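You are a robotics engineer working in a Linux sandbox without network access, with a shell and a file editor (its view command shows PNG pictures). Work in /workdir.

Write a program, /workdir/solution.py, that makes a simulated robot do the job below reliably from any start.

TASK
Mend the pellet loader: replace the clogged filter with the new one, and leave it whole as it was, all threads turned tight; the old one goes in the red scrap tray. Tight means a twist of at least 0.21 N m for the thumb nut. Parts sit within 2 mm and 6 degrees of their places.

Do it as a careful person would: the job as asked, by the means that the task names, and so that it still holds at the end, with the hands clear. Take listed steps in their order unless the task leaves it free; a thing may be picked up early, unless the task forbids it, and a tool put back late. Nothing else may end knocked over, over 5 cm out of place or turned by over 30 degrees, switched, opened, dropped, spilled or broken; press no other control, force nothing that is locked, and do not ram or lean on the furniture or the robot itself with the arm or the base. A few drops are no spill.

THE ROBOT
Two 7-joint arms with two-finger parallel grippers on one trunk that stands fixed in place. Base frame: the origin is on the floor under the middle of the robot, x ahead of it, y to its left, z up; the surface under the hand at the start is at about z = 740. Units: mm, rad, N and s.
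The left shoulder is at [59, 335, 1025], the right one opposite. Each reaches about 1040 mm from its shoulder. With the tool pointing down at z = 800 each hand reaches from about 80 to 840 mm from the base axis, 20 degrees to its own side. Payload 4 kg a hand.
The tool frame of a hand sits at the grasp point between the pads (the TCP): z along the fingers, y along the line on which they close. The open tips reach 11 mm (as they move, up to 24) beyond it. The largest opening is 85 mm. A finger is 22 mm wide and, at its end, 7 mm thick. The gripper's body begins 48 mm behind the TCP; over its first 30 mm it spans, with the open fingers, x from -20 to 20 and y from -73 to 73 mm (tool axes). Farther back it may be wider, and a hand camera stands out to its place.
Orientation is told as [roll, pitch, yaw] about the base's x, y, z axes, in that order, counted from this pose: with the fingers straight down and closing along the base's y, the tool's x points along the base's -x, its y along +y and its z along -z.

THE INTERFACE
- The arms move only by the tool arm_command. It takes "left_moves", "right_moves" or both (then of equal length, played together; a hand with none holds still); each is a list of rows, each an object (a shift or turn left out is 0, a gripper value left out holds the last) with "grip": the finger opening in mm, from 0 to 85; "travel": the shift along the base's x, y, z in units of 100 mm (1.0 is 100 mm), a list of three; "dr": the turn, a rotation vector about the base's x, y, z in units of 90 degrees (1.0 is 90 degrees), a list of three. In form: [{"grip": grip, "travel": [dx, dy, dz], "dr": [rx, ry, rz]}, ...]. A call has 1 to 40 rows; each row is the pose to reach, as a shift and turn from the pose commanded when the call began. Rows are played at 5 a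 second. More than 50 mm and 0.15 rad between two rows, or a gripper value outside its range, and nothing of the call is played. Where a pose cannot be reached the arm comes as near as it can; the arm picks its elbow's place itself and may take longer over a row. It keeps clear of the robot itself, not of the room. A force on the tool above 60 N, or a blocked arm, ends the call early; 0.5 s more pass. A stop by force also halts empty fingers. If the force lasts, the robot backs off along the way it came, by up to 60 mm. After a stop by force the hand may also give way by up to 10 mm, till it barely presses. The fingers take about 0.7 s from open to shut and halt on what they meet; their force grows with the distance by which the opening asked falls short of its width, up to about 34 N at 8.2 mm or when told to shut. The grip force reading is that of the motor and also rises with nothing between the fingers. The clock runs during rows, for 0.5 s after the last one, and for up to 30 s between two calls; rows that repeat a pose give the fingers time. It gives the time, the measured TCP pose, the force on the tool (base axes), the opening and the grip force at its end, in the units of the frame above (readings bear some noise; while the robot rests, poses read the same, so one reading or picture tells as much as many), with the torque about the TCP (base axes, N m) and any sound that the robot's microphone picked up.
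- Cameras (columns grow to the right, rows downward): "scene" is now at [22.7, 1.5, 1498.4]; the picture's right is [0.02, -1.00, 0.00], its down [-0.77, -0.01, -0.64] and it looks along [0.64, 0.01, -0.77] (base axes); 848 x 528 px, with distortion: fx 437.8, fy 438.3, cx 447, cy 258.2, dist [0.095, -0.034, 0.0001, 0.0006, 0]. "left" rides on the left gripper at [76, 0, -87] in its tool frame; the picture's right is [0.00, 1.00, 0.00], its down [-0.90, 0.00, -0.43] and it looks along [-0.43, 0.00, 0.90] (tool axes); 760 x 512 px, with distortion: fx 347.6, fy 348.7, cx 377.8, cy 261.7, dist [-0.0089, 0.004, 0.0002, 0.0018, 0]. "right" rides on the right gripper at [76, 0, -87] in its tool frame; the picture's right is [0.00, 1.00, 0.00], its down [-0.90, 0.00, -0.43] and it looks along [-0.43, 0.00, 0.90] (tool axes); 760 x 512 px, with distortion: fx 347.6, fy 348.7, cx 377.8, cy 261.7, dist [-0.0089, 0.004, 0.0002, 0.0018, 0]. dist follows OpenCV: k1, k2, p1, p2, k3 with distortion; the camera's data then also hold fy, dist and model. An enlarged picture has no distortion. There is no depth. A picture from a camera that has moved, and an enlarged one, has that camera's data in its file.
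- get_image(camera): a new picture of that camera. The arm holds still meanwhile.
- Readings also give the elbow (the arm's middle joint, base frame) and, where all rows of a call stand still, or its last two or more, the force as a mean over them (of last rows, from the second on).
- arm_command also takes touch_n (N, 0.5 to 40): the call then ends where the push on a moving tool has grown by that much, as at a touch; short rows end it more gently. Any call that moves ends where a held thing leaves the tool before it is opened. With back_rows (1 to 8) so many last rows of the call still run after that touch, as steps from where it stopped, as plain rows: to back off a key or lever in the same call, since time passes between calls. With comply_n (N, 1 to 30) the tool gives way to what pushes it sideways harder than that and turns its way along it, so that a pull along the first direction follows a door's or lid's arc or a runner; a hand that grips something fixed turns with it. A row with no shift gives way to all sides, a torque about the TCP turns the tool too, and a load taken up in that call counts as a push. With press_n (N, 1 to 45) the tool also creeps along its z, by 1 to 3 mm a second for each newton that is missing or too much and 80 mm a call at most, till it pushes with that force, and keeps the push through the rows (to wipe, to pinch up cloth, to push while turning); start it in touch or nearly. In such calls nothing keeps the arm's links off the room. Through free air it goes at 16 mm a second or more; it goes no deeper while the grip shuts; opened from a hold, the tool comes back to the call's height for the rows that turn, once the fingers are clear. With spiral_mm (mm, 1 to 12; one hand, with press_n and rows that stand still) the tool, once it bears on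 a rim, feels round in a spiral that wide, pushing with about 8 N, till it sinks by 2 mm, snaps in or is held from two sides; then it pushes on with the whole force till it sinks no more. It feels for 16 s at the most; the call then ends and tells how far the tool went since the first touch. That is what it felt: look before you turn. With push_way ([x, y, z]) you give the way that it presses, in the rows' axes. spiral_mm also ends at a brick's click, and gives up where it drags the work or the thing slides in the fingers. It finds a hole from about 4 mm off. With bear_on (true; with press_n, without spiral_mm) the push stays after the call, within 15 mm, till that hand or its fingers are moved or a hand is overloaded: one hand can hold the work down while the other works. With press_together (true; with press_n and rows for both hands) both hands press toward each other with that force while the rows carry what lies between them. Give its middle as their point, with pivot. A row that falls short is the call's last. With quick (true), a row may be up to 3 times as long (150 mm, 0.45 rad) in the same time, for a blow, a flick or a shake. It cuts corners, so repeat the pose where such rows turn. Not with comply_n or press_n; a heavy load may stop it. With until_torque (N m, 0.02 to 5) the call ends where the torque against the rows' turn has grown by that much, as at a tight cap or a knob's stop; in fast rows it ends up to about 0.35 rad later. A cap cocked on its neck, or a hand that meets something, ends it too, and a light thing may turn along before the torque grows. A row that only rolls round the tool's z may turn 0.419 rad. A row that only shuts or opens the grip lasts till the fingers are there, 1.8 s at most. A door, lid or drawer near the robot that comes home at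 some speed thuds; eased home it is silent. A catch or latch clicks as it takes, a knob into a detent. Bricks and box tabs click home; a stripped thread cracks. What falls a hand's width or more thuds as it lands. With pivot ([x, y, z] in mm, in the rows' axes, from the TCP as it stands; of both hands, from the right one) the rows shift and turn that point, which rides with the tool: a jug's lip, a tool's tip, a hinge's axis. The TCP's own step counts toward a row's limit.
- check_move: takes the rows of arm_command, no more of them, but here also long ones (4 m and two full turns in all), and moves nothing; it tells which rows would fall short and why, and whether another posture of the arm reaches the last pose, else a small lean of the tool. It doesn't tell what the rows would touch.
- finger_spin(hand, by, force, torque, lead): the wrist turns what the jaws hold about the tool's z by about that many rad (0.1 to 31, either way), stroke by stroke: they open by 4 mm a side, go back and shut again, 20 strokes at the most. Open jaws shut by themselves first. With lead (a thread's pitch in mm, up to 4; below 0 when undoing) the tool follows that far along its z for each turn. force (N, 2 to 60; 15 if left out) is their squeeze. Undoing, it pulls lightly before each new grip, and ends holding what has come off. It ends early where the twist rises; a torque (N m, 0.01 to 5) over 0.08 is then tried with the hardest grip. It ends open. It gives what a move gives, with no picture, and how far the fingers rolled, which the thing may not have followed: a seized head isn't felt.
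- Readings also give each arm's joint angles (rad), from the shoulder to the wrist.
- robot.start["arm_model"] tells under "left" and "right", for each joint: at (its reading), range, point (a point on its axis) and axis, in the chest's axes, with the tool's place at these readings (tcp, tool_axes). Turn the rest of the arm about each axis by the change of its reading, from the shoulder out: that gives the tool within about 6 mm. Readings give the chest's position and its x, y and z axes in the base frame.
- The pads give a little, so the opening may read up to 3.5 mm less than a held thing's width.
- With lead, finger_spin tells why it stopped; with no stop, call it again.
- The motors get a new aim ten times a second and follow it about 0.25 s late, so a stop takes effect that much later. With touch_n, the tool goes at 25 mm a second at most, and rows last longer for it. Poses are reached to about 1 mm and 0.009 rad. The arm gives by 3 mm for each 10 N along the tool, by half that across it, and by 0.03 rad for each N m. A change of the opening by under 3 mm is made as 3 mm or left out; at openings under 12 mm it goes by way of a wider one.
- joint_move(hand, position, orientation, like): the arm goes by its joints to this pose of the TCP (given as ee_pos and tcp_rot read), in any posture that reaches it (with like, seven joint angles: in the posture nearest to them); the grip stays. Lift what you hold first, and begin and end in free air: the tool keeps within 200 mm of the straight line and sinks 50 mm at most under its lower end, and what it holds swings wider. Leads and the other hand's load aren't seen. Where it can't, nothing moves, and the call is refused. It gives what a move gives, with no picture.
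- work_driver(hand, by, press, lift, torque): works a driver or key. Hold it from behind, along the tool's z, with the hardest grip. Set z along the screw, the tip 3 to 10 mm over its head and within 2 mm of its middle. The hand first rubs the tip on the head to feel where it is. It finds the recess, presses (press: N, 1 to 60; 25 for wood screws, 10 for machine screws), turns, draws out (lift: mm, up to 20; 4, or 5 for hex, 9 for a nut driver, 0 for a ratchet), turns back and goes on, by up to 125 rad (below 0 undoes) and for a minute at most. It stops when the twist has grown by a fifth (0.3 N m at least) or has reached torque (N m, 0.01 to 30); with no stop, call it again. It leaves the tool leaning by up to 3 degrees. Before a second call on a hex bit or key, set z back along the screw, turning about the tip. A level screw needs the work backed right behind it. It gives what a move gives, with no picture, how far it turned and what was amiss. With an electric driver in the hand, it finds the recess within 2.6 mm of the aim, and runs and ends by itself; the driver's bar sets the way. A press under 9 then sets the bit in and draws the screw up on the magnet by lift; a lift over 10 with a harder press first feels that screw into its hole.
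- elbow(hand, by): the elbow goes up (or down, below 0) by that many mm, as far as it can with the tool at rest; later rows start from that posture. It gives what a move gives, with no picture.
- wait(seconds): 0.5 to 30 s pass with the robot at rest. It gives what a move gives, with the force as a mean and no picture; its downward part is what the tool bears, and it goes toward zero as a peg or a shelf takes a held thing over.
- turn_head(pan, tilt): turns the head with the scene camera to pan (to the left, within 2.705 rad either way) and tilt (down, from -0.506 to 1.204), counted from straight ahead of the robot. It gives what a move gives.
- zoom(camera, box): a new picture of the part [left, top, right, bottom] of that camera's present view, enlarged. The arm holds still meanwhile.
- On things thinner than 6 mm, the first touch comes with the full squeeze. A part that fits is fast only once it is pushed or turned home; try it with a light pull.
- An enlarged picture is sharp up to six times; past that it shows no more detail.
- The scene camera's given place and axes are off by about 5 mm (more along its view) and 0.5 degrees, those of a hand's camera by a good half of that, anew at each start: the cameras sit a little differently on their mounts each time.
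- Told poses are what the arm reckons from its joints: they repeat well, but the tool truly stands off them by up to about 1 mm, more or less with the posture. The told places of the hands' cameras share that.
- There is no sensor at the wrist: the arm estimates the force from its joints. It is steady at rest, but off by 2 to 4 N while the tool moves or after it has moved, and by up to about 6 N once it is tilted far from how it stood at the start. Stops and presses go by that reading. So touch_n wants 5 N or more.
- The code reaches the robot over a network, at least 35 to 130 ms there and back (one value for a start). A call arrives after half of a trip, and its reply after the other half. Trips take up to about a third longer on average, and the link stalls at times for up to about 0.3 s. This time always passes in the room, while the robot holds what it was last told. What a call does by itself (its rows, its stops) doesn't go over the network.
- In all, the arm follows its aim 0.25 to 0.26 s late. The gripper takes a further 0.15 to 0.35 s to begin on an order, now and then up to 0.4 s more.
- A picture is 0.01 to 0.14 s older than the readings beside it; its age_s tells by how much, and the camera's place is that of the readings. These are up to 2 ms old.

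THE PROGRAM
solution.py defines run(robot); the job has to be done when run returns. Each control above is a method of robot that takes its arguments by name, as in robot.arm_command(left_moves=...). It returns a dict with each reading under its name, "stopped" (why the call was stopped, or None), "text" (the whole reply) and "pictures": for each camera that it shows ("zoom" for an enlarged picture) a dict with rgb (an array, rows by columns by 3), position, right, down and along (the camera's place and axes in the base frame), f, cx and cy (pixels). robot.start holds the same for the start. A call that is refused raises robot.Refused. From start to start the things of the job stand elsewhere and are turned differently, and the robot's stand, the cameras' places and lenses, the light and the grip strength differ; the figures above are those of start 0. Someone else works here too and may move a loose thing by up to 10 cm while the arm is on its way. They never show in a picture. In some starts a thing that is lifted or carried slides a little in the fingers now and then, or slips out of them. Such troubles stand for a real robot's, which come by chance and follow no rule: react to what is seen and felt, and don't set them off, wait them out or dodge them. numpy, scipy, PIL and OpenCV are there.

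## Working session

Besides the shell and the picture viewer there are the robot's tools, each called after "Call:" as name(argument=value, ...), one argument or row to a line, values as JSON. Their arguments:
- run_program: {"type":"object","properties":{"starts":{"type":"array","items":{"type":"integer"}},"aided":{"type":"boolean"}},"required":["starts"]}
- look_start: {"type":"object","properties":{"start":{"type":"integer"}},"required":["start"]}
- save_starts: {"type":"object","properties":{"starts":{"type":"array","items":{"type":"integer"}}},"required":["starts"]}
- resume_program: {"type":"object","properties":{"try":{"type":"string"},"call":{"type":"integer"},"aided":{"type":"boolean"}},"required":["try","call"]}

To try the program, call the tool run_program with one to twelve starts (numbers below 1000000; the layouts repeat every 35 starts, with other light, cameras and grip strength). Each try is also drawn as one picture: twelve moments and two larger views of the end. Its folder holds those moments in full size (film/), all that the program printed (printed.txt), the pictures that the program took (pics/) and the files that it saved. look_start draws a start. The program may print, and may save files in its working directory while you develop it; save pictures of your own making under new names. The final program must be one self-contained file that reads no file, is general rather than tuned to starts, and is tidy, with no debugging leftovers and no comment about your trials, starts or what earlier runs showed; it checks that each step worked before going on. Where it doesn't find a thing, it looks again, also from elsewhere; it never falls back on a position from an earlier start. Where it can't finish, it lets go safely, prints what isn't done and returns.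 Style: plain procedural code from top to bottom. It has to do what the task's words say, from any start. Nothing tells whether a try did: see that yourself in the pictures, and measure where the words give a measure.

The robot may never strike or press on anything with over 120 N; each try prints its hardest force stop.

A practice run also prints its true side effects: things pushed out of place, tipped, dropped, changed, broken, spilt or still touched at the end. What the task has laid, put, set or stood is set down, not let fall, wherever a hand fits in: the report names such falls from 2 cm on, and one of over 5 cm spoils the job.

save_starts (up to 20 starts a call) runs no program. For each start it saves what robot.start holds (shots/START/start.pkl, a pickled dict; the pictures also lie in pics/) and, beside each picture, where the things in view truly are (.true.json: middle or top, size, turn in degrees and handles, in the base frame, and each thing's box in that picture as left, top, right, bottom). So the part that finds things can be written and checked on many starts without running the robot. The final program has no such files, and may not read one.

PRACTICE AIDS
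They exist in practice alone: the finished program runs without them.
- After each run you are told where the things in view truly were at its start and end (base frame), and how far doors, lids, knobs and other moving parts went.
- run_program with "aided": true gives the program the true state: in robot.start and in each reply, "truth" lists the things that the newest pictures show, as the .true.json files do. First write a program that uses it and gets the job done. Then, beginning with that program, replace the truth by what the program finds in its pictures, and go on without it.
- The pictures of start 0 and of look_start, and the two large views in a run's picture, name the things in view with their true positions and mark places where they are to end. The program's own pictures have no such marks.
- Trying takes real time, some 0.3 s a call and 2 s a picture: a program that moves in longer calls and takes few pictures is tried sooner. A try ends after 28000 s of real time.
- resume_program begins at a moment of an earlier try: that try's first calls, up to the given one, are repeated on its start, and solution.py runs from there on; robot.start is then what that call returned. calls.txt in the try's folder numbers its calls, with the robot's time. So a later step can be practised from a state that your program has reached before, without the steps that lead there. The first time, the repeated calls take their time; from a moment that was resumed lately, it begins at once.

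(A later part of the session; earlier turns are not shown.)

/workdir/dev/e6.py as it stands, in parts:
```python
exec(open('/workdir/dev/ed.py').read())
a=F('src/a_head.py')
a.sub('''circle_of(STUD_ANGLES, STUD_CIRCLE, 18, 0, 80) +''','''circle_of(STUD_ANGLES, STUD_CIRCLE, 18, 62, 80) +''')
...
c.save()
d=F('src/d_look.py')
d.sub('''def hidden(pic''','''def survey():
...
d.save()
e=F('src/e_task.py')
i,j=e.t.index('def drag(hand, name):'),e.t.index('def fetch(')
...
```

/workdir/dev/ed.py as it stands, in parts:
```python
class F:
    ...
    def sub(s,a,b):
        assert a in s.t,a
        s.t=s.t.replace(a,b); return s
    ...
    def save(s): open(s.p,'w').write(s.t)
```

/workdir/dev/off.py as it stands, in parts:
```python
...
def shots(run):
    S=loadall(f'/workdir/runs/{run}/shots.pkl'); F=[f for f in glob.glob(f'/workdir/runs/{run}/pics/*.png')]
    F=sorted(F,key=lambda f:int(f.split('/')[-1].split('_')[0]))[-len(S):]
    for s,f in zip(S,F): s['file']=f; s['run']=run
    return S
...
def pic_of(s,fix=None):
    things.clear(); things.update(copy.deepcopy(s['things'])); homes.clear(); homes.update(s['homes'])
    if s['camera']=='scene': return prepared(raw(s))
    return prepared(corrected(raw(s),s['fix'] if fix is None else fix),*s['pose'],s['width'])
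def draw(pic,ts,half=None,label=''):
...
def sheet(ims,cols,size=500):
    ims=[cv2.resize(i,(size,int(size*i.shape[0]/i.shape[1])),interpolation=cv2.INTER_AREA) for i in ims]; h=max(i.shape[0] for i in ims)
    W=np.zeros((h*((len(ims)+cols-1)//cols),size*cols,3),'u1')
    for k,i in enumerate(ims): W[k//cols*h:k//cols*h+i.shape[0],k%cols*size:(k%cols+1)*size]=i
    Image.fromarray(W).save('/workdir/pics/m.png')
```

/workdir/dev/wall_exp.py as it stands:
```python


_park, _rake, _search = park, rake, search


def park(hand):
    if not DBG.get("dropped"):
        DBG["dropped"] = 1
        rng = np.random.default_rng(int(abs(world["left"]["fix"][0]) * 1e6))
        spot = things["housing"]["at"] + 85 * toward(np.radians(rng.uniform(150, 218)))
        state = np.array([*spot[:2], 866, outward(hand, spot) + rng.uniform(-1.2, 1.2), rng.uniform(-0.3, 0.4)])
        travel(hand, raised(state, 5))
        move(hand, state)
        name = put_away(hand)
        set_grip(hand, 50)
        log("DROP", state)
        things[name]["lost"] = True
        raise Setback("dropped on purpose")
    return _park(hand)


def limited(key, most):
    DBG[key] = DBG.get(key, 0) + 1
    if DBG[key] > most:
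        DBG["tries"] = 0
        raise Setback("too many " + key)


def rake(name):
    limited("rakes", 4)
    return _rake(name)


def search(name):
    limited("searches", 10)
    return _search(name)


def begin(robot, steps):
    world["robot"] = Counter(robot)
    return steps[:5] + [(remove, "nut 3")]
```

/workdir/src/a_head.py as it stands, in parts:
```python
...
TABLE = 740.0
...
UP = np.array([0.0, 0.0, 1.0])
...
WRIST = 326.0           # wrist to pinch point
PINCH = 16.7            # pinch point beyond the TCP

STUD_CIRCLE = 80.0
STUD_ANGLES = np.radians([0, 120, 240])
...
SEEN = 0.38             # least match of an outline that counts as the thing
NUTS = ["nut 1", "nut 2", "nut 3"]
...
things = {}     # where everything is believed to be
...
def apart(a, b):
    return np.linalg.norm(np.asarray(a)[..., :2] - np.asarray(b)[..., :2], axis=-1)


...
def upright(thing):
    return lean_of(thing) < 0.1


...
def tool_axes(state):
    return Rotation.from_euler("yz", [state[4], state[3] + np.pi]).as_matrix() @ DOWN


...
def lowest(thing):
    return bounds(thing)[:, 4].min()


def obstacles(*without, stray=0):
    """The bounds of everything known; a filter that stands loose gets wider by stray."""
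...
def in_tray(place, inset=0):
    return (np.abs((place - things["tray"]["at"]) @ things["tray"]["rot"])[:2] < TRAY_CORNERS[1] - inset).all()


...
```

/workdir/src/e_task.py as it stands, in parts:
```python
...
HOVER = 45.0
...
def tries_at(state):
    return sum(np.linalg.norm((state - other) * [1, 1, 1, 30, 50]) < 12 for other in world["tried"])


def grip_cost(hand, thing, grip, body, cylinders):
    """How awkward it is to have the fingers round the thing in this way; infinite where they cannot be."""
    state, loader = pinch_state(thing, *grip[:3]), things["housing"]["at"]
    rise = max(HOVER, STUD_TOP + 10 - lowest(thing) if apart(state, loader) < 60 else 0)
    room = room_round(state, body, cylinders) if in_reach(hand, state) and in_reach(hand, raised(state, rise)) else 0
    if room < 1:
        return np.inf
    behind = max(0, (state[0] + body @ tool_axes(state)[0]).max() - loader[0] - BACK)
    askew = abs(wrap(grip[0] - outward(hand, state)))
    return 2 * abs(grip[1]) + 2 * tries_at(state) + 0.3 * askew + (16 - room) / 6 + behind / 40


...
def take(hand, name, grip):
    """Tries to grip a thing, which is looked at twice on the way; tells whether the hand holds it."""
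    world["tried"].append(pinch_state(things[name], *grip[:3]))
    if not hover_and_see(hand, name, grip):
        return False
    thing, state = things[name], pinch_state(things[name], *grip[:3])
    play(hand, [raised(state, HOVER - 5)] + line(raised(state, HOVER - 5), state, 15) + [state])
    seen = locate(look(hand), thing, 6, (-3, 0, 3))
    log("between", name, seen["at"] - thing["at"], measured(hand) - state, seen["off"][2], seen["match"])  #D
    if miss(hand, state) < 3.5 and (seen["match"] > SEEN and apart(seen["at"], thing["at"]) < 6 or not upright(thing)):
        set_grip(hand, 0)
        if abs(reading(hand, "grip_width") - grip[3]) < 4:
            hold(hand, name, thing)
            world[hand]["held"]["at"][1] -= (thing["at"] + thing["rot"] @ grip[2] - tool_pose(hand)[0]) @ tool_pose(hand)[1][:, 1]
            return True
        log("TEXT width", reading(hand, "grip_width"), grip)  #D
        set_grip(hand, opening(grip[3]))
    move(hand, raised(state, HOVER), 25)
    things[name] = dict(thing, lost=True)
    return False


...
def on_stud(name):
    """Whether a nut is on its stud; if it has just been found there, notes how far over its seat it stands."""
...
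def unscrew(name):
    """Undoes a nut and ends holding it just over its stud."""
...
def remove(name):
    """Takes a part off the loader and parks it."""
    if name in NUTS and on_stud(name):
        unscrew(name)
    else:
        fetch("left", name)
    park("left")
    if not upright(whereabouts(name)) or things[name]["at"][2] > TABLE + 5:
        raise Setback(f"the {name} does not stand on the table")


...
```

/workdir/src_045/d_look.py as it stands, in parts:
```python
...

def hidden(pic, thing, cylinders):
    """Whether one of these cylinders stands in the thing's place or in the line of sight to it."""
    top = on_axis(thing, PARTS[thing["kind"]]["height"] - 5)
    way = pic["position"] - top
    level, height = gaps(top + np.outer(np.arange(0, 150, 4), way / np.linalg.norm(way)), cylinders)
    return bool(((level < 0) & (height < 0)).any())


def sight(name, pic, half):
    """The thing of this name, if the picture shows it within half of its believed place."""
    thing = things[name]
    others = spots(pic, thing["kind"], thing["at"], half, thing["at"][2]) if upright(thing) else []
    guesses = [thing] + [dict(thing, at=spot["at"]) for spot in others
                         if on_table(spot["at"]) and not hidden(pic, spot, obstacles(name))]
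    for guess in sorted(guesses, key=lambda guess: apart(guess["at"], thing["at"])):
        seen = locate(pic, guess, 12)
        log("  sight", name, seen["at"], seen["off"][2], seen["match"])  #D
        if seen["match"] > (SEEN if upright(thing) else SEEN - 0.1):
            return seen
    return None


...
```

View /workdir/pics/m.png

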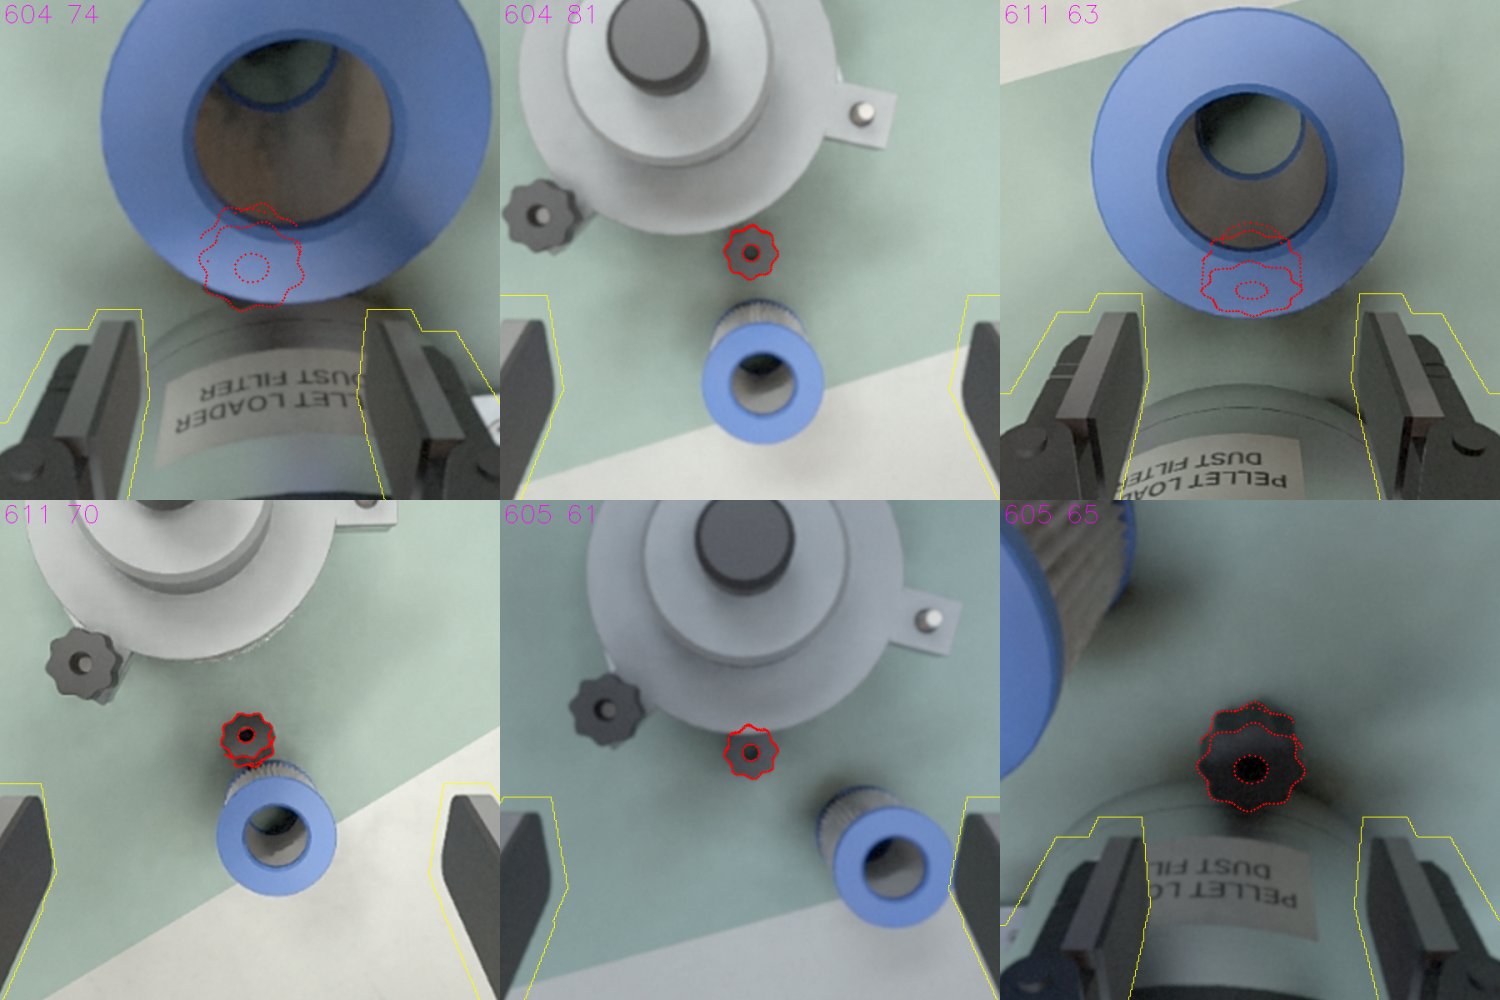

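```bash
cd /workdir && grep -v "  pose\|  sight\|patches" runs/047_start605/log.txt | sed -n '/DROP/,$p' | cut -c1-190 | head -40; cat > dev/t47.py <<'E'
exec(open('/workdir/dev/off.py').read())
ims=[]
S=shots('047_start605')
for s in S:
    if s['n'] in (67,75):
        pic=pic_of(s); t=things['nut 3']; ims.append(draw(pic,[t],300,str(s['n'])))
sheet(ims,2,500)
E
python3 dev/t47.py
```

```text
  95.0 #44 DROP [628.09 169.13 866.    -0.28  -0.02]
  95.0 #44 STEP remove ('nut 3',) 1
  99.6 #49   truth [] hand [487.22 210.32 949.57  -0.27   0.29]
 101.5 #51   truth [] hand [587.4  273.93 949.84  -0.11   0.4 ]
 103.4 #53   truth [('thumb nut', [630.0, 169.0, 749.0], 740.0, 148.0, 0)] hand [629.67 170.13 949.62  -0.27   0.4 ]
 105.3 #55   truth [] hand [539.9  103.75 949.54  -0.44   0.4 ]
 105.3 #55 SEARCH nut 3 [629.41 169.81 760.  ] [631.21 169.7  749.  ] 0.000 0.536
 105.3 #55 RIGHTING nut 3 right None
 105.3 #55 STEP remove ('nut 3',) 2
 137.2 #57   truth [] hand [488.04 210.03 949.59  -0.28   0.29]
 139.1 #59   truth [] hand [589.11 273.54 949.84  -0.11   0.4 ]
 141.0 #61   truth [('thumb nut', [630.0, 169.0, 749.0], 740.0, 148.0, 0)] hand [631.36 169.57 949.82  -0.28   0.4 ]
 142.9 #63   truth [] hand [541.52 103.34 949.95  -0.44   0.41]
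 142.9 #63 SEARCH nut 3 [631.21 169.7  760.  ] [631.32 169.65 749.  ] 0.000 0.524
 142.9 #63 RIGHTING nut 3 left (np.float64(-3.2211872095241336), np.float64(-0.19), array([ 0.,  0., 13.]), 29.5)
 168.0 #65   truth [('thumb nut', [630.0, 169.0, 749.0], 740.0, 148.0, 0)] hand [631.57 170.05 797.89  -3.22  -0.18]
 168.0 #65 seen nut 3 [630.98 169.96 740.  ] -2.505 0.490
 171.1 #67   truth [('thumb nut', [630.0, 169.0, 749.0], 740.0, 148.0, 0)] hand [631.37 170.45 752.99  -3.22  -0.18]
 171.1 #67 between nut 3 [ 0.44 -0.59  0.  ] [ 0.39  0.5  -0.01  0.    0.01] 1.927 0.310
 179.4 #71   truth [] hand [488.22 210.37 950.18  -0.27   0.29]
 181.3 #73   truth [] hand [588.9  274.02 950.34  -0.11   0.4 ]
 183.2 #75   truth [('thumb nut', [630.0, 169.0, 749.0], 740.0, 148.0, 0)] hand [631.56 169.73 950.42  -0.27   0.4 ]
 185.1 #77   truth [] hand [541.43 103.75 950.25  -0.44   0.4 ]
 185.1 #77 SEARCH nut 3 [630.98 169.96 760.  ] [631.38 169.64 749.  ] 0.000 0.529
 185.1 #77 RIGHTING nut 3 right None
 185.1 #77 STEP remove ('nut 3',) 3
 217.0 #79   truth [] hand [488.31 210.4  950.3   -0.27   0.29]
 218.9 #81   truth [] hand [589.41 273.96 950.24  -0.11   0.4 ]
 220.8 #83   truth [('thumb nut', [630.0, 169.0, 749.0], 740.0, 148.0, 0)] hand [632.01 170.03 949.74  -0.27   0.4 ]
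 222.7 #85   truth [] hand [541.29 103.84 949.74  -0.44   0.4 ]
 222.7 #85 SEARCH nut 3 [631.38 169.64 760.  ] [631.35 169.68 749.  ] 0.000 0.522
 222.7 #85 RIGHTING nut 3 right None
 222.7 #85 STEP remove ('nut 3',) 4
 222.7 #85 STEP remove ('nut 3',) 5
 222.7 #85 STEP empty_hands () 0
 222.7 #85 STEP use ('left',) 0
 222.7 #85 STEP use ('right',) 0
 256.8 #88 END
```

View /workdir/pics/m.png

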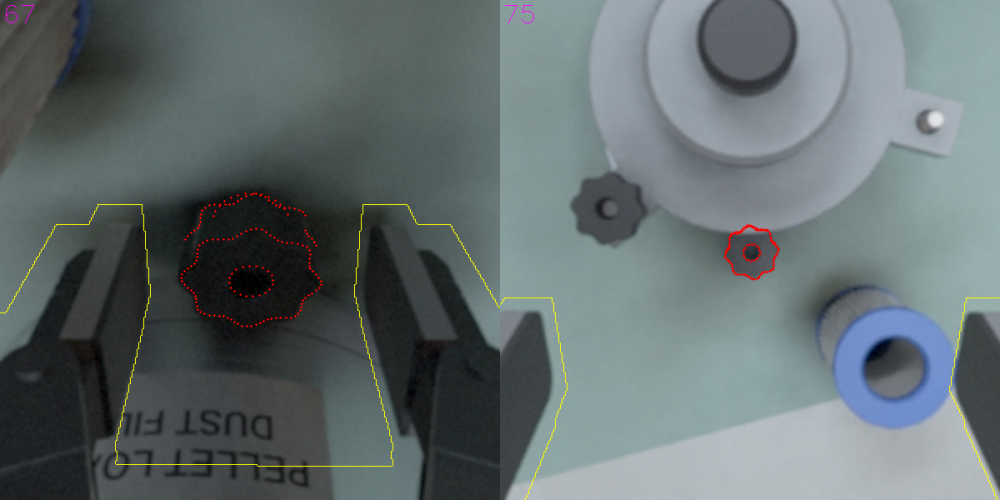

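```bash
cd /workdir && cat dev/ed.py && python3 - <<'E'
exec(open('dev/ed.py').read())
f=F('src/a_head.py')
f.sub('''PINCH = 16.7            # pinch point beyond the TCP
''','''PINCH = 16.7            # pinch point beyond the TCP
CAMERA = np.array([76, 0, -87 - PINCH])     # a hand's camera, in tool axes from the pinch point
''')
f.save()
f=F('src/d_look.py')
f.sub('''def hidden(pic, thing, cylinders):''','''def hidden(eye, thing, cylinders):''')
f.sub('''way = pic["position"] - top''','''way = eye - top''')
f.sub('''not hidden(pic, spot, obstacles(name))''','''not hidden(pic["position"], spot, obstacles(name))''')
f.save()
f=F('src/e_task.py')
f.sub('''    return 2 * abs(grip[1]) + 2 * tries_at(state) + 0.3 * askew + (16 - room) / 6 + behind / 40
''','''    blind = hidden(state[:3] + HOVER * UP + tool_axes(state) @ CAMERA, thing, cylinders)
    return 2 * abs(grip[1]) + 2 * tries_at(state) + 0.3 * askew + (16 - room) / 6 + behind / 40 + 6 * blind
''')
f.sub('''(seen["match"] > SEEN and apart(seen["at"], thing["at"]) < 6 or not upright(thing))''','''(seen["match"] > SEEN - 0.12 and apart(seen["at"], thing["at"]) < 6 or not upright(thing))''')
f.sub('''    """Takes a part off the loader and parks it."""
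    if name in NUTS and on_stud(name):
        unscrew(name)
''','''    """Takes a part off the loader and parks it; a dropped nut is left till the table round it has been cleared."""
    if name in NUTS and on_stud(name):
        unscrew(name)
    elif name in NUTS and lowest(things[name]) < TABLE + 8 and not in_tray(things[name]["at"]):
        return
''')
f.save()
E
grep -n "hidden(" src/*.py
python3 - <<'E'
s=open('/workdir/dev/wall_exp.py').read()
s=s[:s.index('def begin(')].replace('limited("rakes", 4)','limited("rakes", 6)').replace('limited("searches", 10)','limited("searches", 16)')
open('/workdir/dev/wall_exp2.py','w').write(s)
E
python3 dev/build.py extra=dev/wall_exp2.py && python3 dev/lint.py | grep -v "unused local" | head
```

```text
class F:
    def __init__(s,p): s.p='/workdir/'+p; s.t=open(s.p).read()
    def sub(s,a,b):
        assert a in s.t,a
        s.t=s.t.replace(a,b); return s
    def cut(s,a,b,new):
        i=s.t.index(a); j=s.t.index(b,i) if b else len(s.t); s.t=s.t[:i]+new+s.t[j:]; return s
    def save(s): open(s.p,'w').write(s.t)
src/d_look.py:47:def hidden(eye, thing, cylinders):
src/d_look.py:60:                         if on_table(spot["at"]) and not hidden(pic["position"], spot, obstacles(name))]
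src/e_task.py:38:    blind = hidden(state[:3] + HOVER * UP + tool_axes(state) @ CAMERA, thing, cylinders)
1791 lines
undefined set()
unused {'run'}
long lines 10
```

Call:
run_program(
  starts=[604,605,611,602,612,613,614,615,616,617,618,619],
  aided=true,
)

```text
start 604: the program ran to its end; ended at 948 s after 563 calls; force stops 0; side effects: none; picture: runs/048_start604/film.png
truly, at the start (base frame, mm): new filter middle [568.0, 157.0, 776.0], turned -133.0 degrees; housing lid middle [723.0, 150.0, 851.0], turned -90.0 degrees; thumb nut middle [790.0, 150.0, 834.0], turned -90.0 degrees; thumb nut middle [670.0, 219.0, 834.0], turned -90.0 degrees; thumb nut middle [670.0, 81.0, 834.0], turned -90.0 degrees; red scrap tray top [573.0, -109.0, 744.0], turned -118.0 degrees
truly, at the end (base frame, mm): housing lid middle [722.0, 150.0, 851.0], turned -90.0 degrees; thumb nut middle [790.0, 150.0, 834.0], turned -164.0 degrees; thumb nut middle [670.0, 219.0, 834.0], turned -46.0 degrees; thumb nut middle [670.0, 81.0, 834.0], turned 32.0 degrees; clogged filter middle [574.0, -109.0, 780.0], turned -110.0 degrees; red scrap tray top [573.0, -109.0, 744.0], turned -118.0 degrees
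remove nut 1: dropped on purpose
remove nut 3: the nut 3 slipped out of the fingers
nut 1: turned with 0.04 N m
nut 1: turned with 0.49 N m
nut 2: turned with 0.46 N m
nut 3: turned with 0.56 N m
The new filter is in, the loader is closed and tight, and the clogged filter is in the tray.

start 605: the program ran to its end; ended at 823 s after 465 calls; force stops 0; side effects: none; picture: runs/048_start605/film.png
truly, at the start (base frame, mm): new filter middle [566.0, 119.0, 776.0], turned -61.0 degrees; housing lid middle [723.0, 150.0, 851.0], turned -90.0 degrees; thumb nut middle [790.0, 150.0, 834.0], turned -90.0 degrees; thumb nut middle [670.0, 219.0, 834.0], turned -90.0 degrees; thumb nut middle [670.0, 81.0, 834.0], turned -90.0 degrees; red scrap tray top [750.0, -180.0, 744.0], turned -90.0 degrees
truly, at the end (base frame, mm): housing lid middle [723.0, 149.0, 851.0], turned -90.0 degrees; thumb nut middle [790.0, 150.0, 834.0], turned -79.0 degrees; thumb nut middle [670.0, 219.0, 834.0], turned -140.0 degrees; thumb nut middle [670.0, 81.0, 834.0], turned -93.0 degrees; clogged filter middle [751.0, -179.0, 780.0], turned -114.0 degrees; red scrap tray top [750.0, -180.0, 744.0], turned -90.0 degrees
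remove nut 1: dropped on purpose
nut 1: turned with 0.56 N m
nut 2: turned with 0.56 N m
nut 3: turned with 0.50 N m
The new filter is in, the loader is closed and tight, and the clogged filter is in the tray.

start 611: the program ran to its end; ended at 804 s after 471 calls; force stops 0; side effects: none; picture: runs/048_start611/film.png
truly, at the start (base frame, mm): new filter middle [514.0, 40.0, 776.0], turned 3.0 degrees; housing lid middle [673.0, 0.0, 851.0], turned -90.0 degrees; thumb nut middle [740.0, 0.0, 834.0], turned -90.0 degrees; thumb nut middle [620.0, 69.0, 834.0], turned -90.0 degrees; thumb nut middle [620.0, -69.0, 834.0], turned -90.0 degrees; red scrap tray top [559.0, -279.0, 744.0], turned 24.0 degrees; scrap tray middle [559.0, -279.0, 757.0], turned 24.0 degrees
truly, at the end (base frame, mm): housing lid middle [673.0, -1.0, 851.0], turned -90.0 degrees; thumb nut middle [740.0, 0.0, 834.0], turned -93.0 degrees; thumb nut middle [620.0, 69.0, 834.0], turned 109.0 degrees; thumb nut middle [620.0, -69.0, 834.0], turned -76.0 degrees; clogged filter middle [557.0, -283.0, 780.0], turned -113.0 degrees; red scrap tray top [559.0, -279.0, 744.0], turned 24.0 degrees; scrap tray middle [559.0, -279.0, 757.0], turned 24.0 degrees
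remove nut 1: dropped on purpose
nut 1: turned with 0.52 N m
nut 2: turned with 0.57 N m
nut 3: turned with 0.54 N m
The new filter is in, the loader is closed and tight, and the clogged filter is in the tray.

start 602: the program ran to its end; ended at 702 s after 422 calls; force stops 0; side effects: none; picture: runs/048_start602/film.png
truly, at the start (base frame, mm): new filter middle [576.0, -176.0, 776.0], turned -130.0 degrees; housing lid middle [673.0, 0.0, 851.0], turned -90.0 degrees; thumb nut middle [740.0, 0.0, 834.0], turned -90.0 degrees; thumb nut middle [620.0, 70.0, 834.0], turned -90.0 degrees; thumb nut middle [620.0, -69.0, 834.0], turned -90.0 degrees; red scrap tray top [700.0, -330.0, 744.0], turned -90.0 degrees
truly, at the end (base frame, mm): housing lid middle [673.0, 0.0, 851.0], turned -90.0 degrees; thumb nut middle [740.0, 0.0, 834.0], turned -32.0 degrees; thumb nut middle [620.0, 70.0, 834.0], turned -76.0 degrees; thumb nut middle [620.0, -69.0, 834.0], turned -179.0 degrees; clogged filter middle [699.0, -330.0, 780.0], turned -119.0 degrees; red scrap tray top [700.0, -330.0, 744.0], turned -90.0 degrees; scrap tray middle [700.0, -330.0, 757.0], turned -90.0 degrees
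remove nut 1: dropped on purpose
nut 1: turned with 0.69 N m
nut 2: turned with 0.56 N m
nut 3: turned with 0.64 N m
The new filter is in, the loader is closed and tight, and the clogged filter is in the tray.

start 612: the program ran to its end; ended at 1187 s after 361 calls; force stops 0; side effects: lf nut0 on the floor; picture: runs/048_start612/film.png
truly, at the start (base frame, mm): new filter middle [576.0, -106.0, 776.0], turned 154.0 degrees; housing lid middle [673.0, 100.0, 851.0], turned -90.0 degrees; thumb nut middle [740.0, 100.0, 834.0], turned -90.0 degrees; thumb nut middle [620.0, 170.0, 834.0], turned -90.0 degrees; thumb nut middle [620.0, 31.0, 834.0], turned -90.0 degrees; red scrap tray top [729.0, -81.0, 744.0], turned 34.0 degrees; scrap tray middle [729.0, -81.0, 757.0], turned 34.0 degrees
truly, at the end (base frame, mm): new filter middle [576.0, -106.0, 776.0], turned 154.0 degrees; housing lid middle [673.0, 100.0, 851.0], turned -90.0 degrees; thumb nut middle [620.0, 170.0, 834.0], turned -90.0 degrees; thumb nut middle [620.0, 31.0, 834.0], turned -90.0 degrees; red scrap tray top [729.0, -81.0, 744.0], turned 34.0 degrees
remove nut 1: dropped on purpose
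remove nut 1: the nut 1 could not be gripped
remove nut 1: there is no way to get the fingers to the nut 1
remove nut 1: too many searches
remove nut 1: debug abort
remove nut 1: debug abort
Not done (giving up): remove nut 1, remove nut 2, remove nut 3, remove lid, remove cover, scrap old filter, install new filter, install cover, install lid, fasten nut 1, fasten nut 2, fasten nut 3, check_scrap old filter

start 613: the program ran to its end; ended at 793 s after 477 calls; force stops 0; side effects: none; picture: runs/048_start613/film.png
truly, at the start (base frame, mm): new filter middle [529.0, 30.0, 776.0], turned -172.0 degrees; housing lid middle [673.0, 150.0, 851.0], turned -90.0 degrees; thumb nut middle [740.0, 150.0, 834.0], turned -90.0 degrees; thumb nut middle [620.0, 219.0, 834.0], turned -90.0 degrees; thumb nut middle [620.0, 81.0, 834.0], turned -90.0 degrees; red scrap tray top [700.0, -180.0, 744.0], turned -90.0 degrees
truly, at the end (base frame, mm): housing lid middle [673.0, 150.0, 851.0], turned -90.0 degrees; thumb nut middle [740.0, 150.0, 834.0], turned -57.0 degrees; thumb nut middle [620.0, 219.0, 834.0], turned 137.0 degrees; thumb nut middle [620.0, 81.0, 834.0], turned 35.0 degrees; clogged filter middle [701.0, -181.0, 780.0], turned -116.0 degrees; red scrap tray top [700.0, -180.0, 744.0], turned -90.0 degrees
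remove nut 1: dropped on purpose
nut 1: turned with 0.59 N m
fasten nut 2: the nut 2 slipped out of the fingers
nut 2: turned with 0.47 N m
nut 3: turned with 0.54 N m
The new filter is in, the loader is closed and tight, and the clogged filter is in the tray.

start 614: the program ran to its end; ended at 771 s after 466 calls; force stops 0; side effects: none; picture: runs/048_start614/film.png
truly, at the start (base frame, mm): new filter middle [541.0, -29.0, 776.0], turned 180.0 degrees; housing lid middle [673.0, 0.0, 851.0], turned -90.0 degrees; thumb nut middle [740.0, 0.0, 834.0], turned -90.0 degrees; thumb nut middle [620.0, 70.0, 834.0], turned -90.0 degrees; thumb nut middle [620.0, -69.0, 834.0], turned -90.0 degrees; red scrap tray top [638.0, -268.0, 744.0], turned -106.0 degrees; scrap tray middle [638.0, -268.0, 757.0], turned -106.0 degrees
truly, at the end (base frame, mm): housing lid middle [673.0, 0.0, 851.0], turned -90.0 degrees; thumb nut middle [740.0, 0.0, 834.0], turned 84.0 degrees; thumb nut middle [620.0, 70.0, 834.0], turned -83.0 degrees; thumb nut middle [620.0, -69.0, 834.0], turned 173.0 degrees; clogged filter middle [638.0, -267.0, 780.0], turned -112.0 degrees; red scrap tray top [638.0, -268.0, 744.0], turned -106.0 degrees; scrap tray middle [638.0, -268.0, 757.0], turned -106.0 degrees
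remove nut 1: dropped on purpose
nut 1: turned with 0.62 N m
nut 2: turned with 0.69 N m
nut 3: turned with 0.56 N m
The new filter is in, the loader is closed and tight, and the clogged filter is in the tray.

start 615: the program ran to its end; ended at 769 s after 472 calls; force stops 0; side effects: none; picture: runs/048_start615/film.png
truly, at the start (base frame, mm): new filter middle [700.0, -65.0, 776.0], turned 18.0 degrees; housing lid middle [673.0, 100.0, 851.0], turned -90.0 degrees; thumb nut middle [740.0, 100.0, 834.0], turned -90.0 degrees; thumb nut middle [620.0, 170.0, 834.0], turned -90.0 degrees; thumb nut middle [620.0, 31.0, 834.0], turned -90.0 degrees; red scrap tray top [700.0, -230.0, 744.0], turned -90.0 degrees
truly, at the end (base frame, mm): housing lid middle [673.0, 100.0, 851.0], turned -90.0 degrees; thumb nut middle [740.0, 100.0, 834.0], turned -58.0 degrees; thumb nut middle [620.0, 170.0, 834.0], turned 102.0 degrees; thumb nut middle [620.0, 31.0, 834.0], turned -60.0 degrees; clogged filter middle [701.0, -229.0, 780.0], turned -117.0 degrees; red scrap tray top [700.0, -230.0, 744.0], turned -90.0 degrees
remove nut 1: dropped on purpose
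nut 1: turned with 0.44 N m
nut 2: turned with 0.50 N m
nut 3: turned with 0.55 N m
The new filter is in, the loader is closed and tight, and the clogged filter is in the tray.

start 616: the program ran to its end; ended at 770 s after 469 calls; force stops 0; side effects: none; picture: runs/048_start616/film.png
truly, at the start (base frame, mm): new filter middle [479.0, 11.0, 776.0], turned -70.0 degrees; housing lid middle [673.0, 200.0, 851.0], turned -90.0 degrees; thumb nut middle [740.0, 200.0, 834.0], turned -90.0 degrees; thumb nut middle [620.0, 270.0, 834.0], turned -90.0 degrees; thumb nut middle [620.0, 131.0, 834.0], turned -90.0 degrees; red scrap tray top [700.0, -130.0, 744.0], turned -90.0 degrees
truly, at the end (base frame, mm): housing lid middle [673.0, 201.0, 851.0], turned -90.0 degrees; thumb nut middle [740.0, 200.0, 834.0], turned 71.0 degrees; thumb nut middle [620.0, 270.0, 834.0], turned 162.0 degrees; thumb nut middle [620.0, 131.0, 834.0], turned 43.0 degrees; clogged filter middle [701.0, -129.0, 780.0], turned -116.0 degrees; red scrap tray top [700.0, -130.0, 744.0], turned -90.0 degrees
remove nut 1: dropped on purpose
install new filter: the new filter has shifted in the fingers
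install new filter: stopped in row 2 (left hand): the held thing left the tool; the commanded pose is now the measured one
install new filter: the new filter slipped out of the fingers
nut 1: turned with 0.51 N m
nut 2: turned with 0.45 N m
nut 3: turned with 0.58 N m
The new filter is in, the loader is closed and tight, and the clogged filter is in the tray.

start 617: the program ran to its end; ended at 793 s after 470 calls; force stops 0; side effects: none; picture: runs/048_start617/film.png
truly, at the start (base frame, mm): new filter middle [817.0, 80.0, 776.0], turned -29.0 degrees; housing lid middle [673.0, 150.0, 851.0], turned -90.0 degrees; thumb nut middle [740.0, 150.0, 834.0], turned -90.0 degrees; thumb nut middle [620.0, 219.0, 834.0], turned -90.0 degrees; thumb nut middle [620.0, 81.0, 834.0], turned -90.0 degrees; red scrap tray top [552.0, -113.0, 744.0], turned -20.0 degrees
truly, at the end (base frame, mm): housing lid middle [673.0, 149.0, 851.0], turned -90.0 degrees; thumb nut middle [740.0, 150.0, 834.0], turned 40.0 degrees; thumb nut middle [620.0, 219.0, 834.0], turned -136.0 degrees; thumb nut middle [620.0, 81.0, 834.0], turned -47.0 degrees; clogged filter middle [551.0, -118.0, 780.0], turned -106.0 degrees; red scrap tray top [552.0, -113.0, 744.0], turned -20.0 degrees
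remove nut 1: dropped on purpose
nut 1: turned with 0.46 N m
nut 2: turned with 0.53 N m
nut 3: turned with 0.48 N m
The new filter is in, the loader is closed and tight, and the clogged filter is in the tray.

start 618: the program ran to its end; ended at 931 s after 530 calls; force stops 0; side effects: none; picture: runs/048_start618/film.png
truly, at the start (base frame, mm): new filter middle [608.0, 221.0, 776.0], turned -174.0 degrees; housing lid middle [723.0, 150.0, 851.0], turned -90.0 degrees; thumb nut middle [790.0, 150.0, 834.0], turned -90.0 degrees; thumb nut middle [670.0, 220.0, 834.0], turned -90.0 degrees; thumb nut middle [670.0, 81.0, 834.0], turned -90.0 degrees; red scrap tray top [750.0, -180.0, 744.0], turned -90.0 degrees
truly, at the end (base frame, mm): housing lid middle [722.0, 150.0, 851.0], turned -90.0 degrees; thumb nut middle [790.0, 150.0, 834.0], turned 138.0 degrees; thumb nut middle [670.0, 220.0, 834.0], turned -44.0 degrees; thumb nut middle [670.0, 81.0, 834.0], turned -170.0 degrees; clogged filter middle [751.0, -180.0, 780.0], turned -115.0 degrees; red scrap tray top [750.0, -180.0, 744.0], turned -90.0 degrees
remove nut 1: dropped on purpose
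fasten nut 1: the nut 1 slipped out of the fingers
nut 1: turned with 0.49 N m
nut 2: turned with 0.50 N m
nut 3: turned with 0.56 N m
The new filter is in, the loader is closed and tight, and the clogged filter is in the tray.

start 619: the program ran to its end; ended at 677 s after 417 calls; force stops 0; side effects: none; picture: runs/048_start619/film.png
truly, at the start (base frame, mm): new filter middle [490.0, -61.0, 776.0], turned 42.0 degrees; housing lid middle [673.0, 0.0, 851.0], turned -90.0 degrees; thumb nut middle [740.0, 0.0, 834.0], turned -90.0 degrees; thumb nut middle [620.0, 70.0, 834.0], turned -90.0 degrees; thumb nut middle [620.0, -69.0, 834.0], turned -90.0 degrees; red scrap tray top [631.0, -215.0, 744.0], turned -89.0 degrees; scrap tray middle [631.0, -215.0, 757.0], turned -89.0 degrees
truly, at the end (base frame, mm): housing lid middle [673.0, 0.0, 851.0], turned -90.0 degrees; thumb nut middle [740.0, 0.0, 834.0], turned -106.0 degrees; thumb nut middle [620.0, 70.0, 834.0], turned -138.0 degrees; thumb nut middle [620.0, -69.0, 834.0], turned -164.0 degrees; clogged filter middle [630.0, -215.0, 780.0], turned -108.0 degrees; red scrap tray top [631.0, -215.0, 744.0], turned -89.0 degrees; scrap tray middle [631.0, -215.0, 757.0], turned -89.0 degrees
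remove nut 1: dropped on purpose
nut 1: turned with 0.53 N m
nut 2: turned with 0.69 N m
nut 3: turned with 0.63 N m
The new filter is in, the loader is closed and tight, and the clogged filter is in the tray.
```

```bash
cd /workdir && grep -v "  pose\|  sight\|patches\|truth \[\]" runs/048_start612/log.txt | sed -n '/DROP/,$p' | cut -c1-210 | head -90
```

```text
 126.3 #66 DROP [576.23 116.94 866.    -0.1    0.4 ]
 126.3 #66 STEP remove ('nut 1',) 1
 129.2 #69 TEXT ['heard: thud, thud'] [576.72 117.12 920.89  -0.1    0.4 ] [-2.2 -1.1 -1.4] 50.4
 137.3 #77 SEARCH nut 1 [700.06 -20.67 768.  ] [700.71 -22.65 773.53] 113.579 0.280
 137.3 #77 SEARCH nut 1 [652.06 -68.67 752.  ] [646.53 -50.04 775.18] 48.701 0.232
 137.3 #77 SEARCH nut 1 [580.06  39.33 896.  ] [589.    54.51 754.5 ] 90.000 0.261
 137.3 #77 SEARCH nut 1 [658.06 -89.67 768.  ] [648.3 -74.6 758.5] 90.000 0.369
 173.4 #83   truth [('housing lid', [673.0, 100.0, 851.0], 820.0, -90.0, 0)] hand [680.09 100.6  950.31  -0.35   0.4 ]
 175.4 #85 SEARCH nut 1 [658.75 -81.85 776.  ] [652.13 -86.19 758.5 ] 90.000 0.197
 175.4 #85 SEARCH nut 1 [583.75 -69.85 808.  ] [566.14 -91.68 754.5 ] 90.000 0.272
 175.4 #85 SEARCH nut 1 [ 763.75 -120.85  768.  ] [ 762.22 -128.19  758.49] 122.302 0.332
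 175.4 #85 SEARCH nut 1 [757.75  -0.85 752.  ] [767.06  -9.35 758.5 ] 90.000 0.035
 213.9 #93 SEARCH nut 1 [551.75  20.15 888.  ] [547.45  30.31 907.29] 48.701 0.224
 213.9 #93 SEARCH nut 1 [530.75 -24.85 896.  ] [524.16 -16.6  921.76] 180.000 0.129
 213.9 #93 SEARCH nut 1 [260.75  83.15 808.  ] [268.42  78.21 819.67] 123.740 0.258
 213.9 #93 SEARCH nut 1 [320.75  -6.85 896.  ] [313.7  -10.15 893.11] 127.258 0.273
 253.6 #101 SEARCH nut 1 [646.75 171.15 752.  ] [655.49 180.58 752.7 ] 48.701 0.153
 253.6 #101 SEARCH nut 1 [847.75 390.15 792.  ] [851.69 390.83 806.18] 90.000 0.216
 253.6 #101 SEARCH nut 1 [697.75 171.15 768.  ] [678.07 181.22 752.7 ] 48.701 0.126
 253.6 #101 SEARCH nut 1 [838.75 264.15 776.  ] [847.75 263.34 754.5 ] 90.000 0.204
 292.5 #109 SEARCH nut 1 [635.75 183.15 760.  ] [644.52 185.01 765.22] 90.000 0.242
 292.5 #109 SEARCH nut 1 [323.75 519.15 896.  ] [317.69 505.66 856.81] 48.701 0.541
 292.5 #109 RIGHTING nut 1 left (np.float64(0.004181157847717443), np.float64(-0.010000000000000009), array([ 0.,  0., 13.]), 29.5)
 332.0 #120 SEARCH nut 1 [303.43 772.65 792.  ] [291.88 753.86 792.82] 48.701 0.191
 332.0 #120 SEARCH nut 1 [342.43 652.65 880.  ] [340.25 658.27 880.4 ] 137.723 0.268
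 332.0 #120 SEARCH nut 1 [297.43 478.65 888.  ] [290.86 475.39 880.79] 67.360 0.287
 332.0 #120 SEARCH nut 1 [267.43 526.65 888.  ] [259.28 520.69 865.58] 107.674 0.421
 332.0 #120 RIGHTING nut 1 left (np.float64(1.5516358204484795), np.float64(-0.19), array([ 0.,  0., 13.]), 29.5)
 392.1 #139 SEARCH nut 1 [635.75 183.15 760.  ] [645.92 186.3  770.11] 108.552 0.320
 392.1 #139 SEARCH nut 1 [317.75 519.15 888.  ] [309.79 507.4  875.47] 129.038 0.464
 392.1 #139 RIGHTING nut 1 left (np.float64(0.007094895330344575), np.float64(-0.55), array([ 0.,  0., 13.]), 29.5)
 430.6 #150 SEARCH nut 1 [294.12 777.42 784.  ] [275.38 792.04 752.7 ] 48.701 0.139
 430.6 #150 SEARCH nut 1 [258.12 507.42 888.  ] [270.56 494.95 871.66] 48.701 0.471
 430.6 #150 RIGHTING nut 1 left (np.float64(0.002011672720851565), np.float64(-0.09999999999999998), array([ 0.,  0., 13.]), 29.5)
 474.0 #161 SEARCH nut 1 [235.3  695.95 784.  ] [217.97 698.79 754.5 ] 90.000 0.137
 474.0 #161 SEARCH nut 1 [307.3  752.95 824.  ] [299.69 744.39 833.23] 124.591 0.197
 474.0 #161 SEARCH nut 1 [265.3  641.95 856.  ] [266.06 652.76 850.69] 113.085 0.260
 474.0 #161 SEARCH nut 1 [274.3  371.95 880.  ] [268.44 384.54 857.81] 116.618 0.312
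 511.8 #169 SEARCH nut 1 [635.75 183.15 760.  ] [647.61 181.69 765.26] 108.245 0.356
 511.8 #169 SEARCH nut 1 [323.75 519.15 896.  ] [320.42 511.99 860.38] 48.701 0.477
 511.8 #169 RIGHTING nut 1 left (np.float64(3.1501179343564423), np.float64(-0.09999999999999998), array([ 0.,  0., 13.]), 29.5)
 551.6 #179 SEARCH nut 1 [297.17 778.97 784.  ] [300.2  772.64 775.11] 48.701 0.244
 551.6 #179 SEARCH nut 1 [309.17 658.97 880.  ] [298.76 654.7  888.48] 90.000 0.260
 551.6 #179 SEARCH nut 1 [372.17 775.97 800.  ] [371.52 769.75 817.14] 90.000 0.378
 551.6 #179 SEARCH nut 1 [402.17 781.97 768.  ] [407.17 794.94 769.63] 90.000 0.321
 589.5 #187 SEARCH nut 1 [635.75 183.15 760.  ] [646.77 180.85 767.65] 108.230 0.371
 589.5 #187 SEARCH nut 1 [317.75 519.15 888.  ] [316.1  506.34 854.94] 48.701 0.547
 589.5 #187 RIGHTING nut 1 left (np.float64(-0.00041841913545792586), np.float64(-0.010000000000000009), array([ 0.,  0., 13.]), 29.5)
 623.9 #198 SEARCH nut 1 [301.85 773.34 792.  ] [312.63 760.9  785.93] 48.701 0.235
 623.9 #198 SEARCH nut 1 [340.85 653.34 880.  ] [324.92 646.71 863.93] 132.203 0.305
 623.9 #198 SEARCH nut 1 [295.85 479.34 888.  ] [279.3  474.38 861.47] 124.706 0.298
 623.9 #198 SEARCH nut 1 [271.85 530.34 896.  ] [257.3  523.75 871.62] 111.022 0.392
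 623.9 #198 RIGHTING nut 1 left (np.float64(1.5039208212281459), np.float64(-0.19), array([ 0.,  0., 13.]), 29.5)
 686.4 #217 SEARCH nut 1 [638.75 183.15 760.  ] [645.69 182.26 771.49] 108.654 0.310
 686.4 #217 SEARCH nut 1 [317.75 519.15 888.  ] [318.35 507.73 857.99] 48.701 0.524
 686.4 #217 RIGHTING nut 1 left (np.float64(-0.017424563530911263), np.float64(-0.28), array([ 0.,  0., 13.]), 29.5)
 711.6 #219 seen nut 1 [335.36 520.8  852.05] 1.553 0.477
 711.6 #219 RIGHTING nut 1 left (np.float64(3.1482076383856445), np.float64(-0.09999999999999998), array([ 0.,  0., 13.]), 29.5)
 731.7 #229 SEARCH nut 1 [287.35 790.75 768.  ] [294.6  786.05 763.8 ] 136.719 0.341
 731.7 #229 SEARCH nut 1 [380.35 790.75 760.  ] [393.7  795.81 764.58] 90.000 0.238
 731.7 #229 SEARCH nut 1 [323.35 679.75 864.  ] [319.61 685.58 860.17] 48.701 0.362
 731.7 #229 SEARCH nut 1 [410.35 790.75 760.  ] [408.59 797.8  763.83] 90.000 0.297
 769.5 #237 SEARCH nut 1 [638.75 183.15 760.  ] [647.31 179.95 766.72] 107.998 0.322
 769.5 #237 SEARCH nut 1 [323.75 519.15 896.  ] [320.15 511.92 859.75] 48.701 0.446
 769.5 #237 SEARCH nut 1 [317.75 444.15 880.  ] [306.27 444.67 871.42] 128.029 0.289
 769.5 #237 SEARCH nut 1 [293.75 444.15 856.  ] [299.89 442.08 863.36] 129.089 0.452
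 769.5 #237 RIGHTING nut 1 left (np.float64(0.006651393305174114), np.float64(-0.55), array([ 0.,  0., 13.]), 29.5)
 798.4 #239 STEP remove ('nut 1',) 2
 810.0 #249 SEARCH nut 1 [245.21 703.1  784.  ] [235.08 716.78 773.2 ] 90.000 0.576
 810.0 #249 RIGHTING nut 1 right None
 810.0 #249 STEP remove ('nut 1',) 3
 836.3 #257 SEARCH nut 1 [253.66 808.01 752.  ] [267.62 805.07 754.5 ] 90.000 0.205
 836.3 #257 SEARCH nut 1 [385.66 796.01 792.  ] [408.43 803.84 754.5 ] 90.000 0.253
 836.3 #257 SEARCH nut 1 [430.66 805.01 752.  ] [418.07 805.57 754.5 ] 90.000 0.107
 865.3 #265 SEARCH nut 1 [635.75 183.15 760.  ] [645.42 185.06 772.83] 107.026 0.356
 865.3 #265 SEARCH nut 1 [317.75 519.15 888.  ] [313.05 507.39 851.2 ] 48.701 0.521
 865.3 #265 RIGHTING nut 1 left (np.float64(0.011195774215609466), np.float64(-0.46), array([ 0.,  0., 13.]), 29.5)
 885.9 #267 seen nut 1 [319.65 498.81 845.26] -0.637 0.437
 888.5 #269 between nut 1 [8.83 3.47 0.  ] [ 0.71 -0.39 -0.21 -0.    0.  ] -3.649 0.213
 890.5 #270 TEXT width 0.0 (np.float64(0.011195774215609466), np.float64(-0.46), array([ 0.,  0., 13.]), 29.5)
 902.7 #281 SEARCH nut 1 [307.64 765.91 800.  ] [308.8  764.38 798.5 ] 48.701 0.182
 902.7 #281 SEARCH nut 1 [271.64 528.91 896.  ] [268.32 518.64 894.32] 112.429 0.358
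 902.7 #281 SEARCH nut 1 [325.64 444.91 896.  ] [315.63 450.59 889.96] 90.000 0.238
 935.3 #289 SEARCH nut 1 [635.75 183.15 760.  ] [644.74 183.4  773.51] 108.458 0.363
 935.3 #289 SEARCH nut 1 [317.75 519.15 888.  ] [320.53 508.24 860.34] 48.701 0.535
 935.3 #289 RIGHTING nut 1 left (np.float64(0.019758539388082585), np.float64(0.08000000000000007), array([ 0.,  0., 13.]), 29.5)
 964.0 #300 SEARCH nut 1 [300.28 778.19 776.  ] [289.42 770.8  779.09] 48.701 0.222
 964.0 #300 SEARCH nut 1 [294.28 481.19 896.  ] [281.79 479.4  882.8 ] 48.701 0.256
 964.0 #300 SEARCH nut 1 [276.28 412.19 856.  ] [261.83 405.62 829.54] 111.551 0.135
 964.0 #300 SEARCH nut 1 [252.28 478.19 872.  ] [266.81 474.93 866.2 ] 48.701 0.539
```

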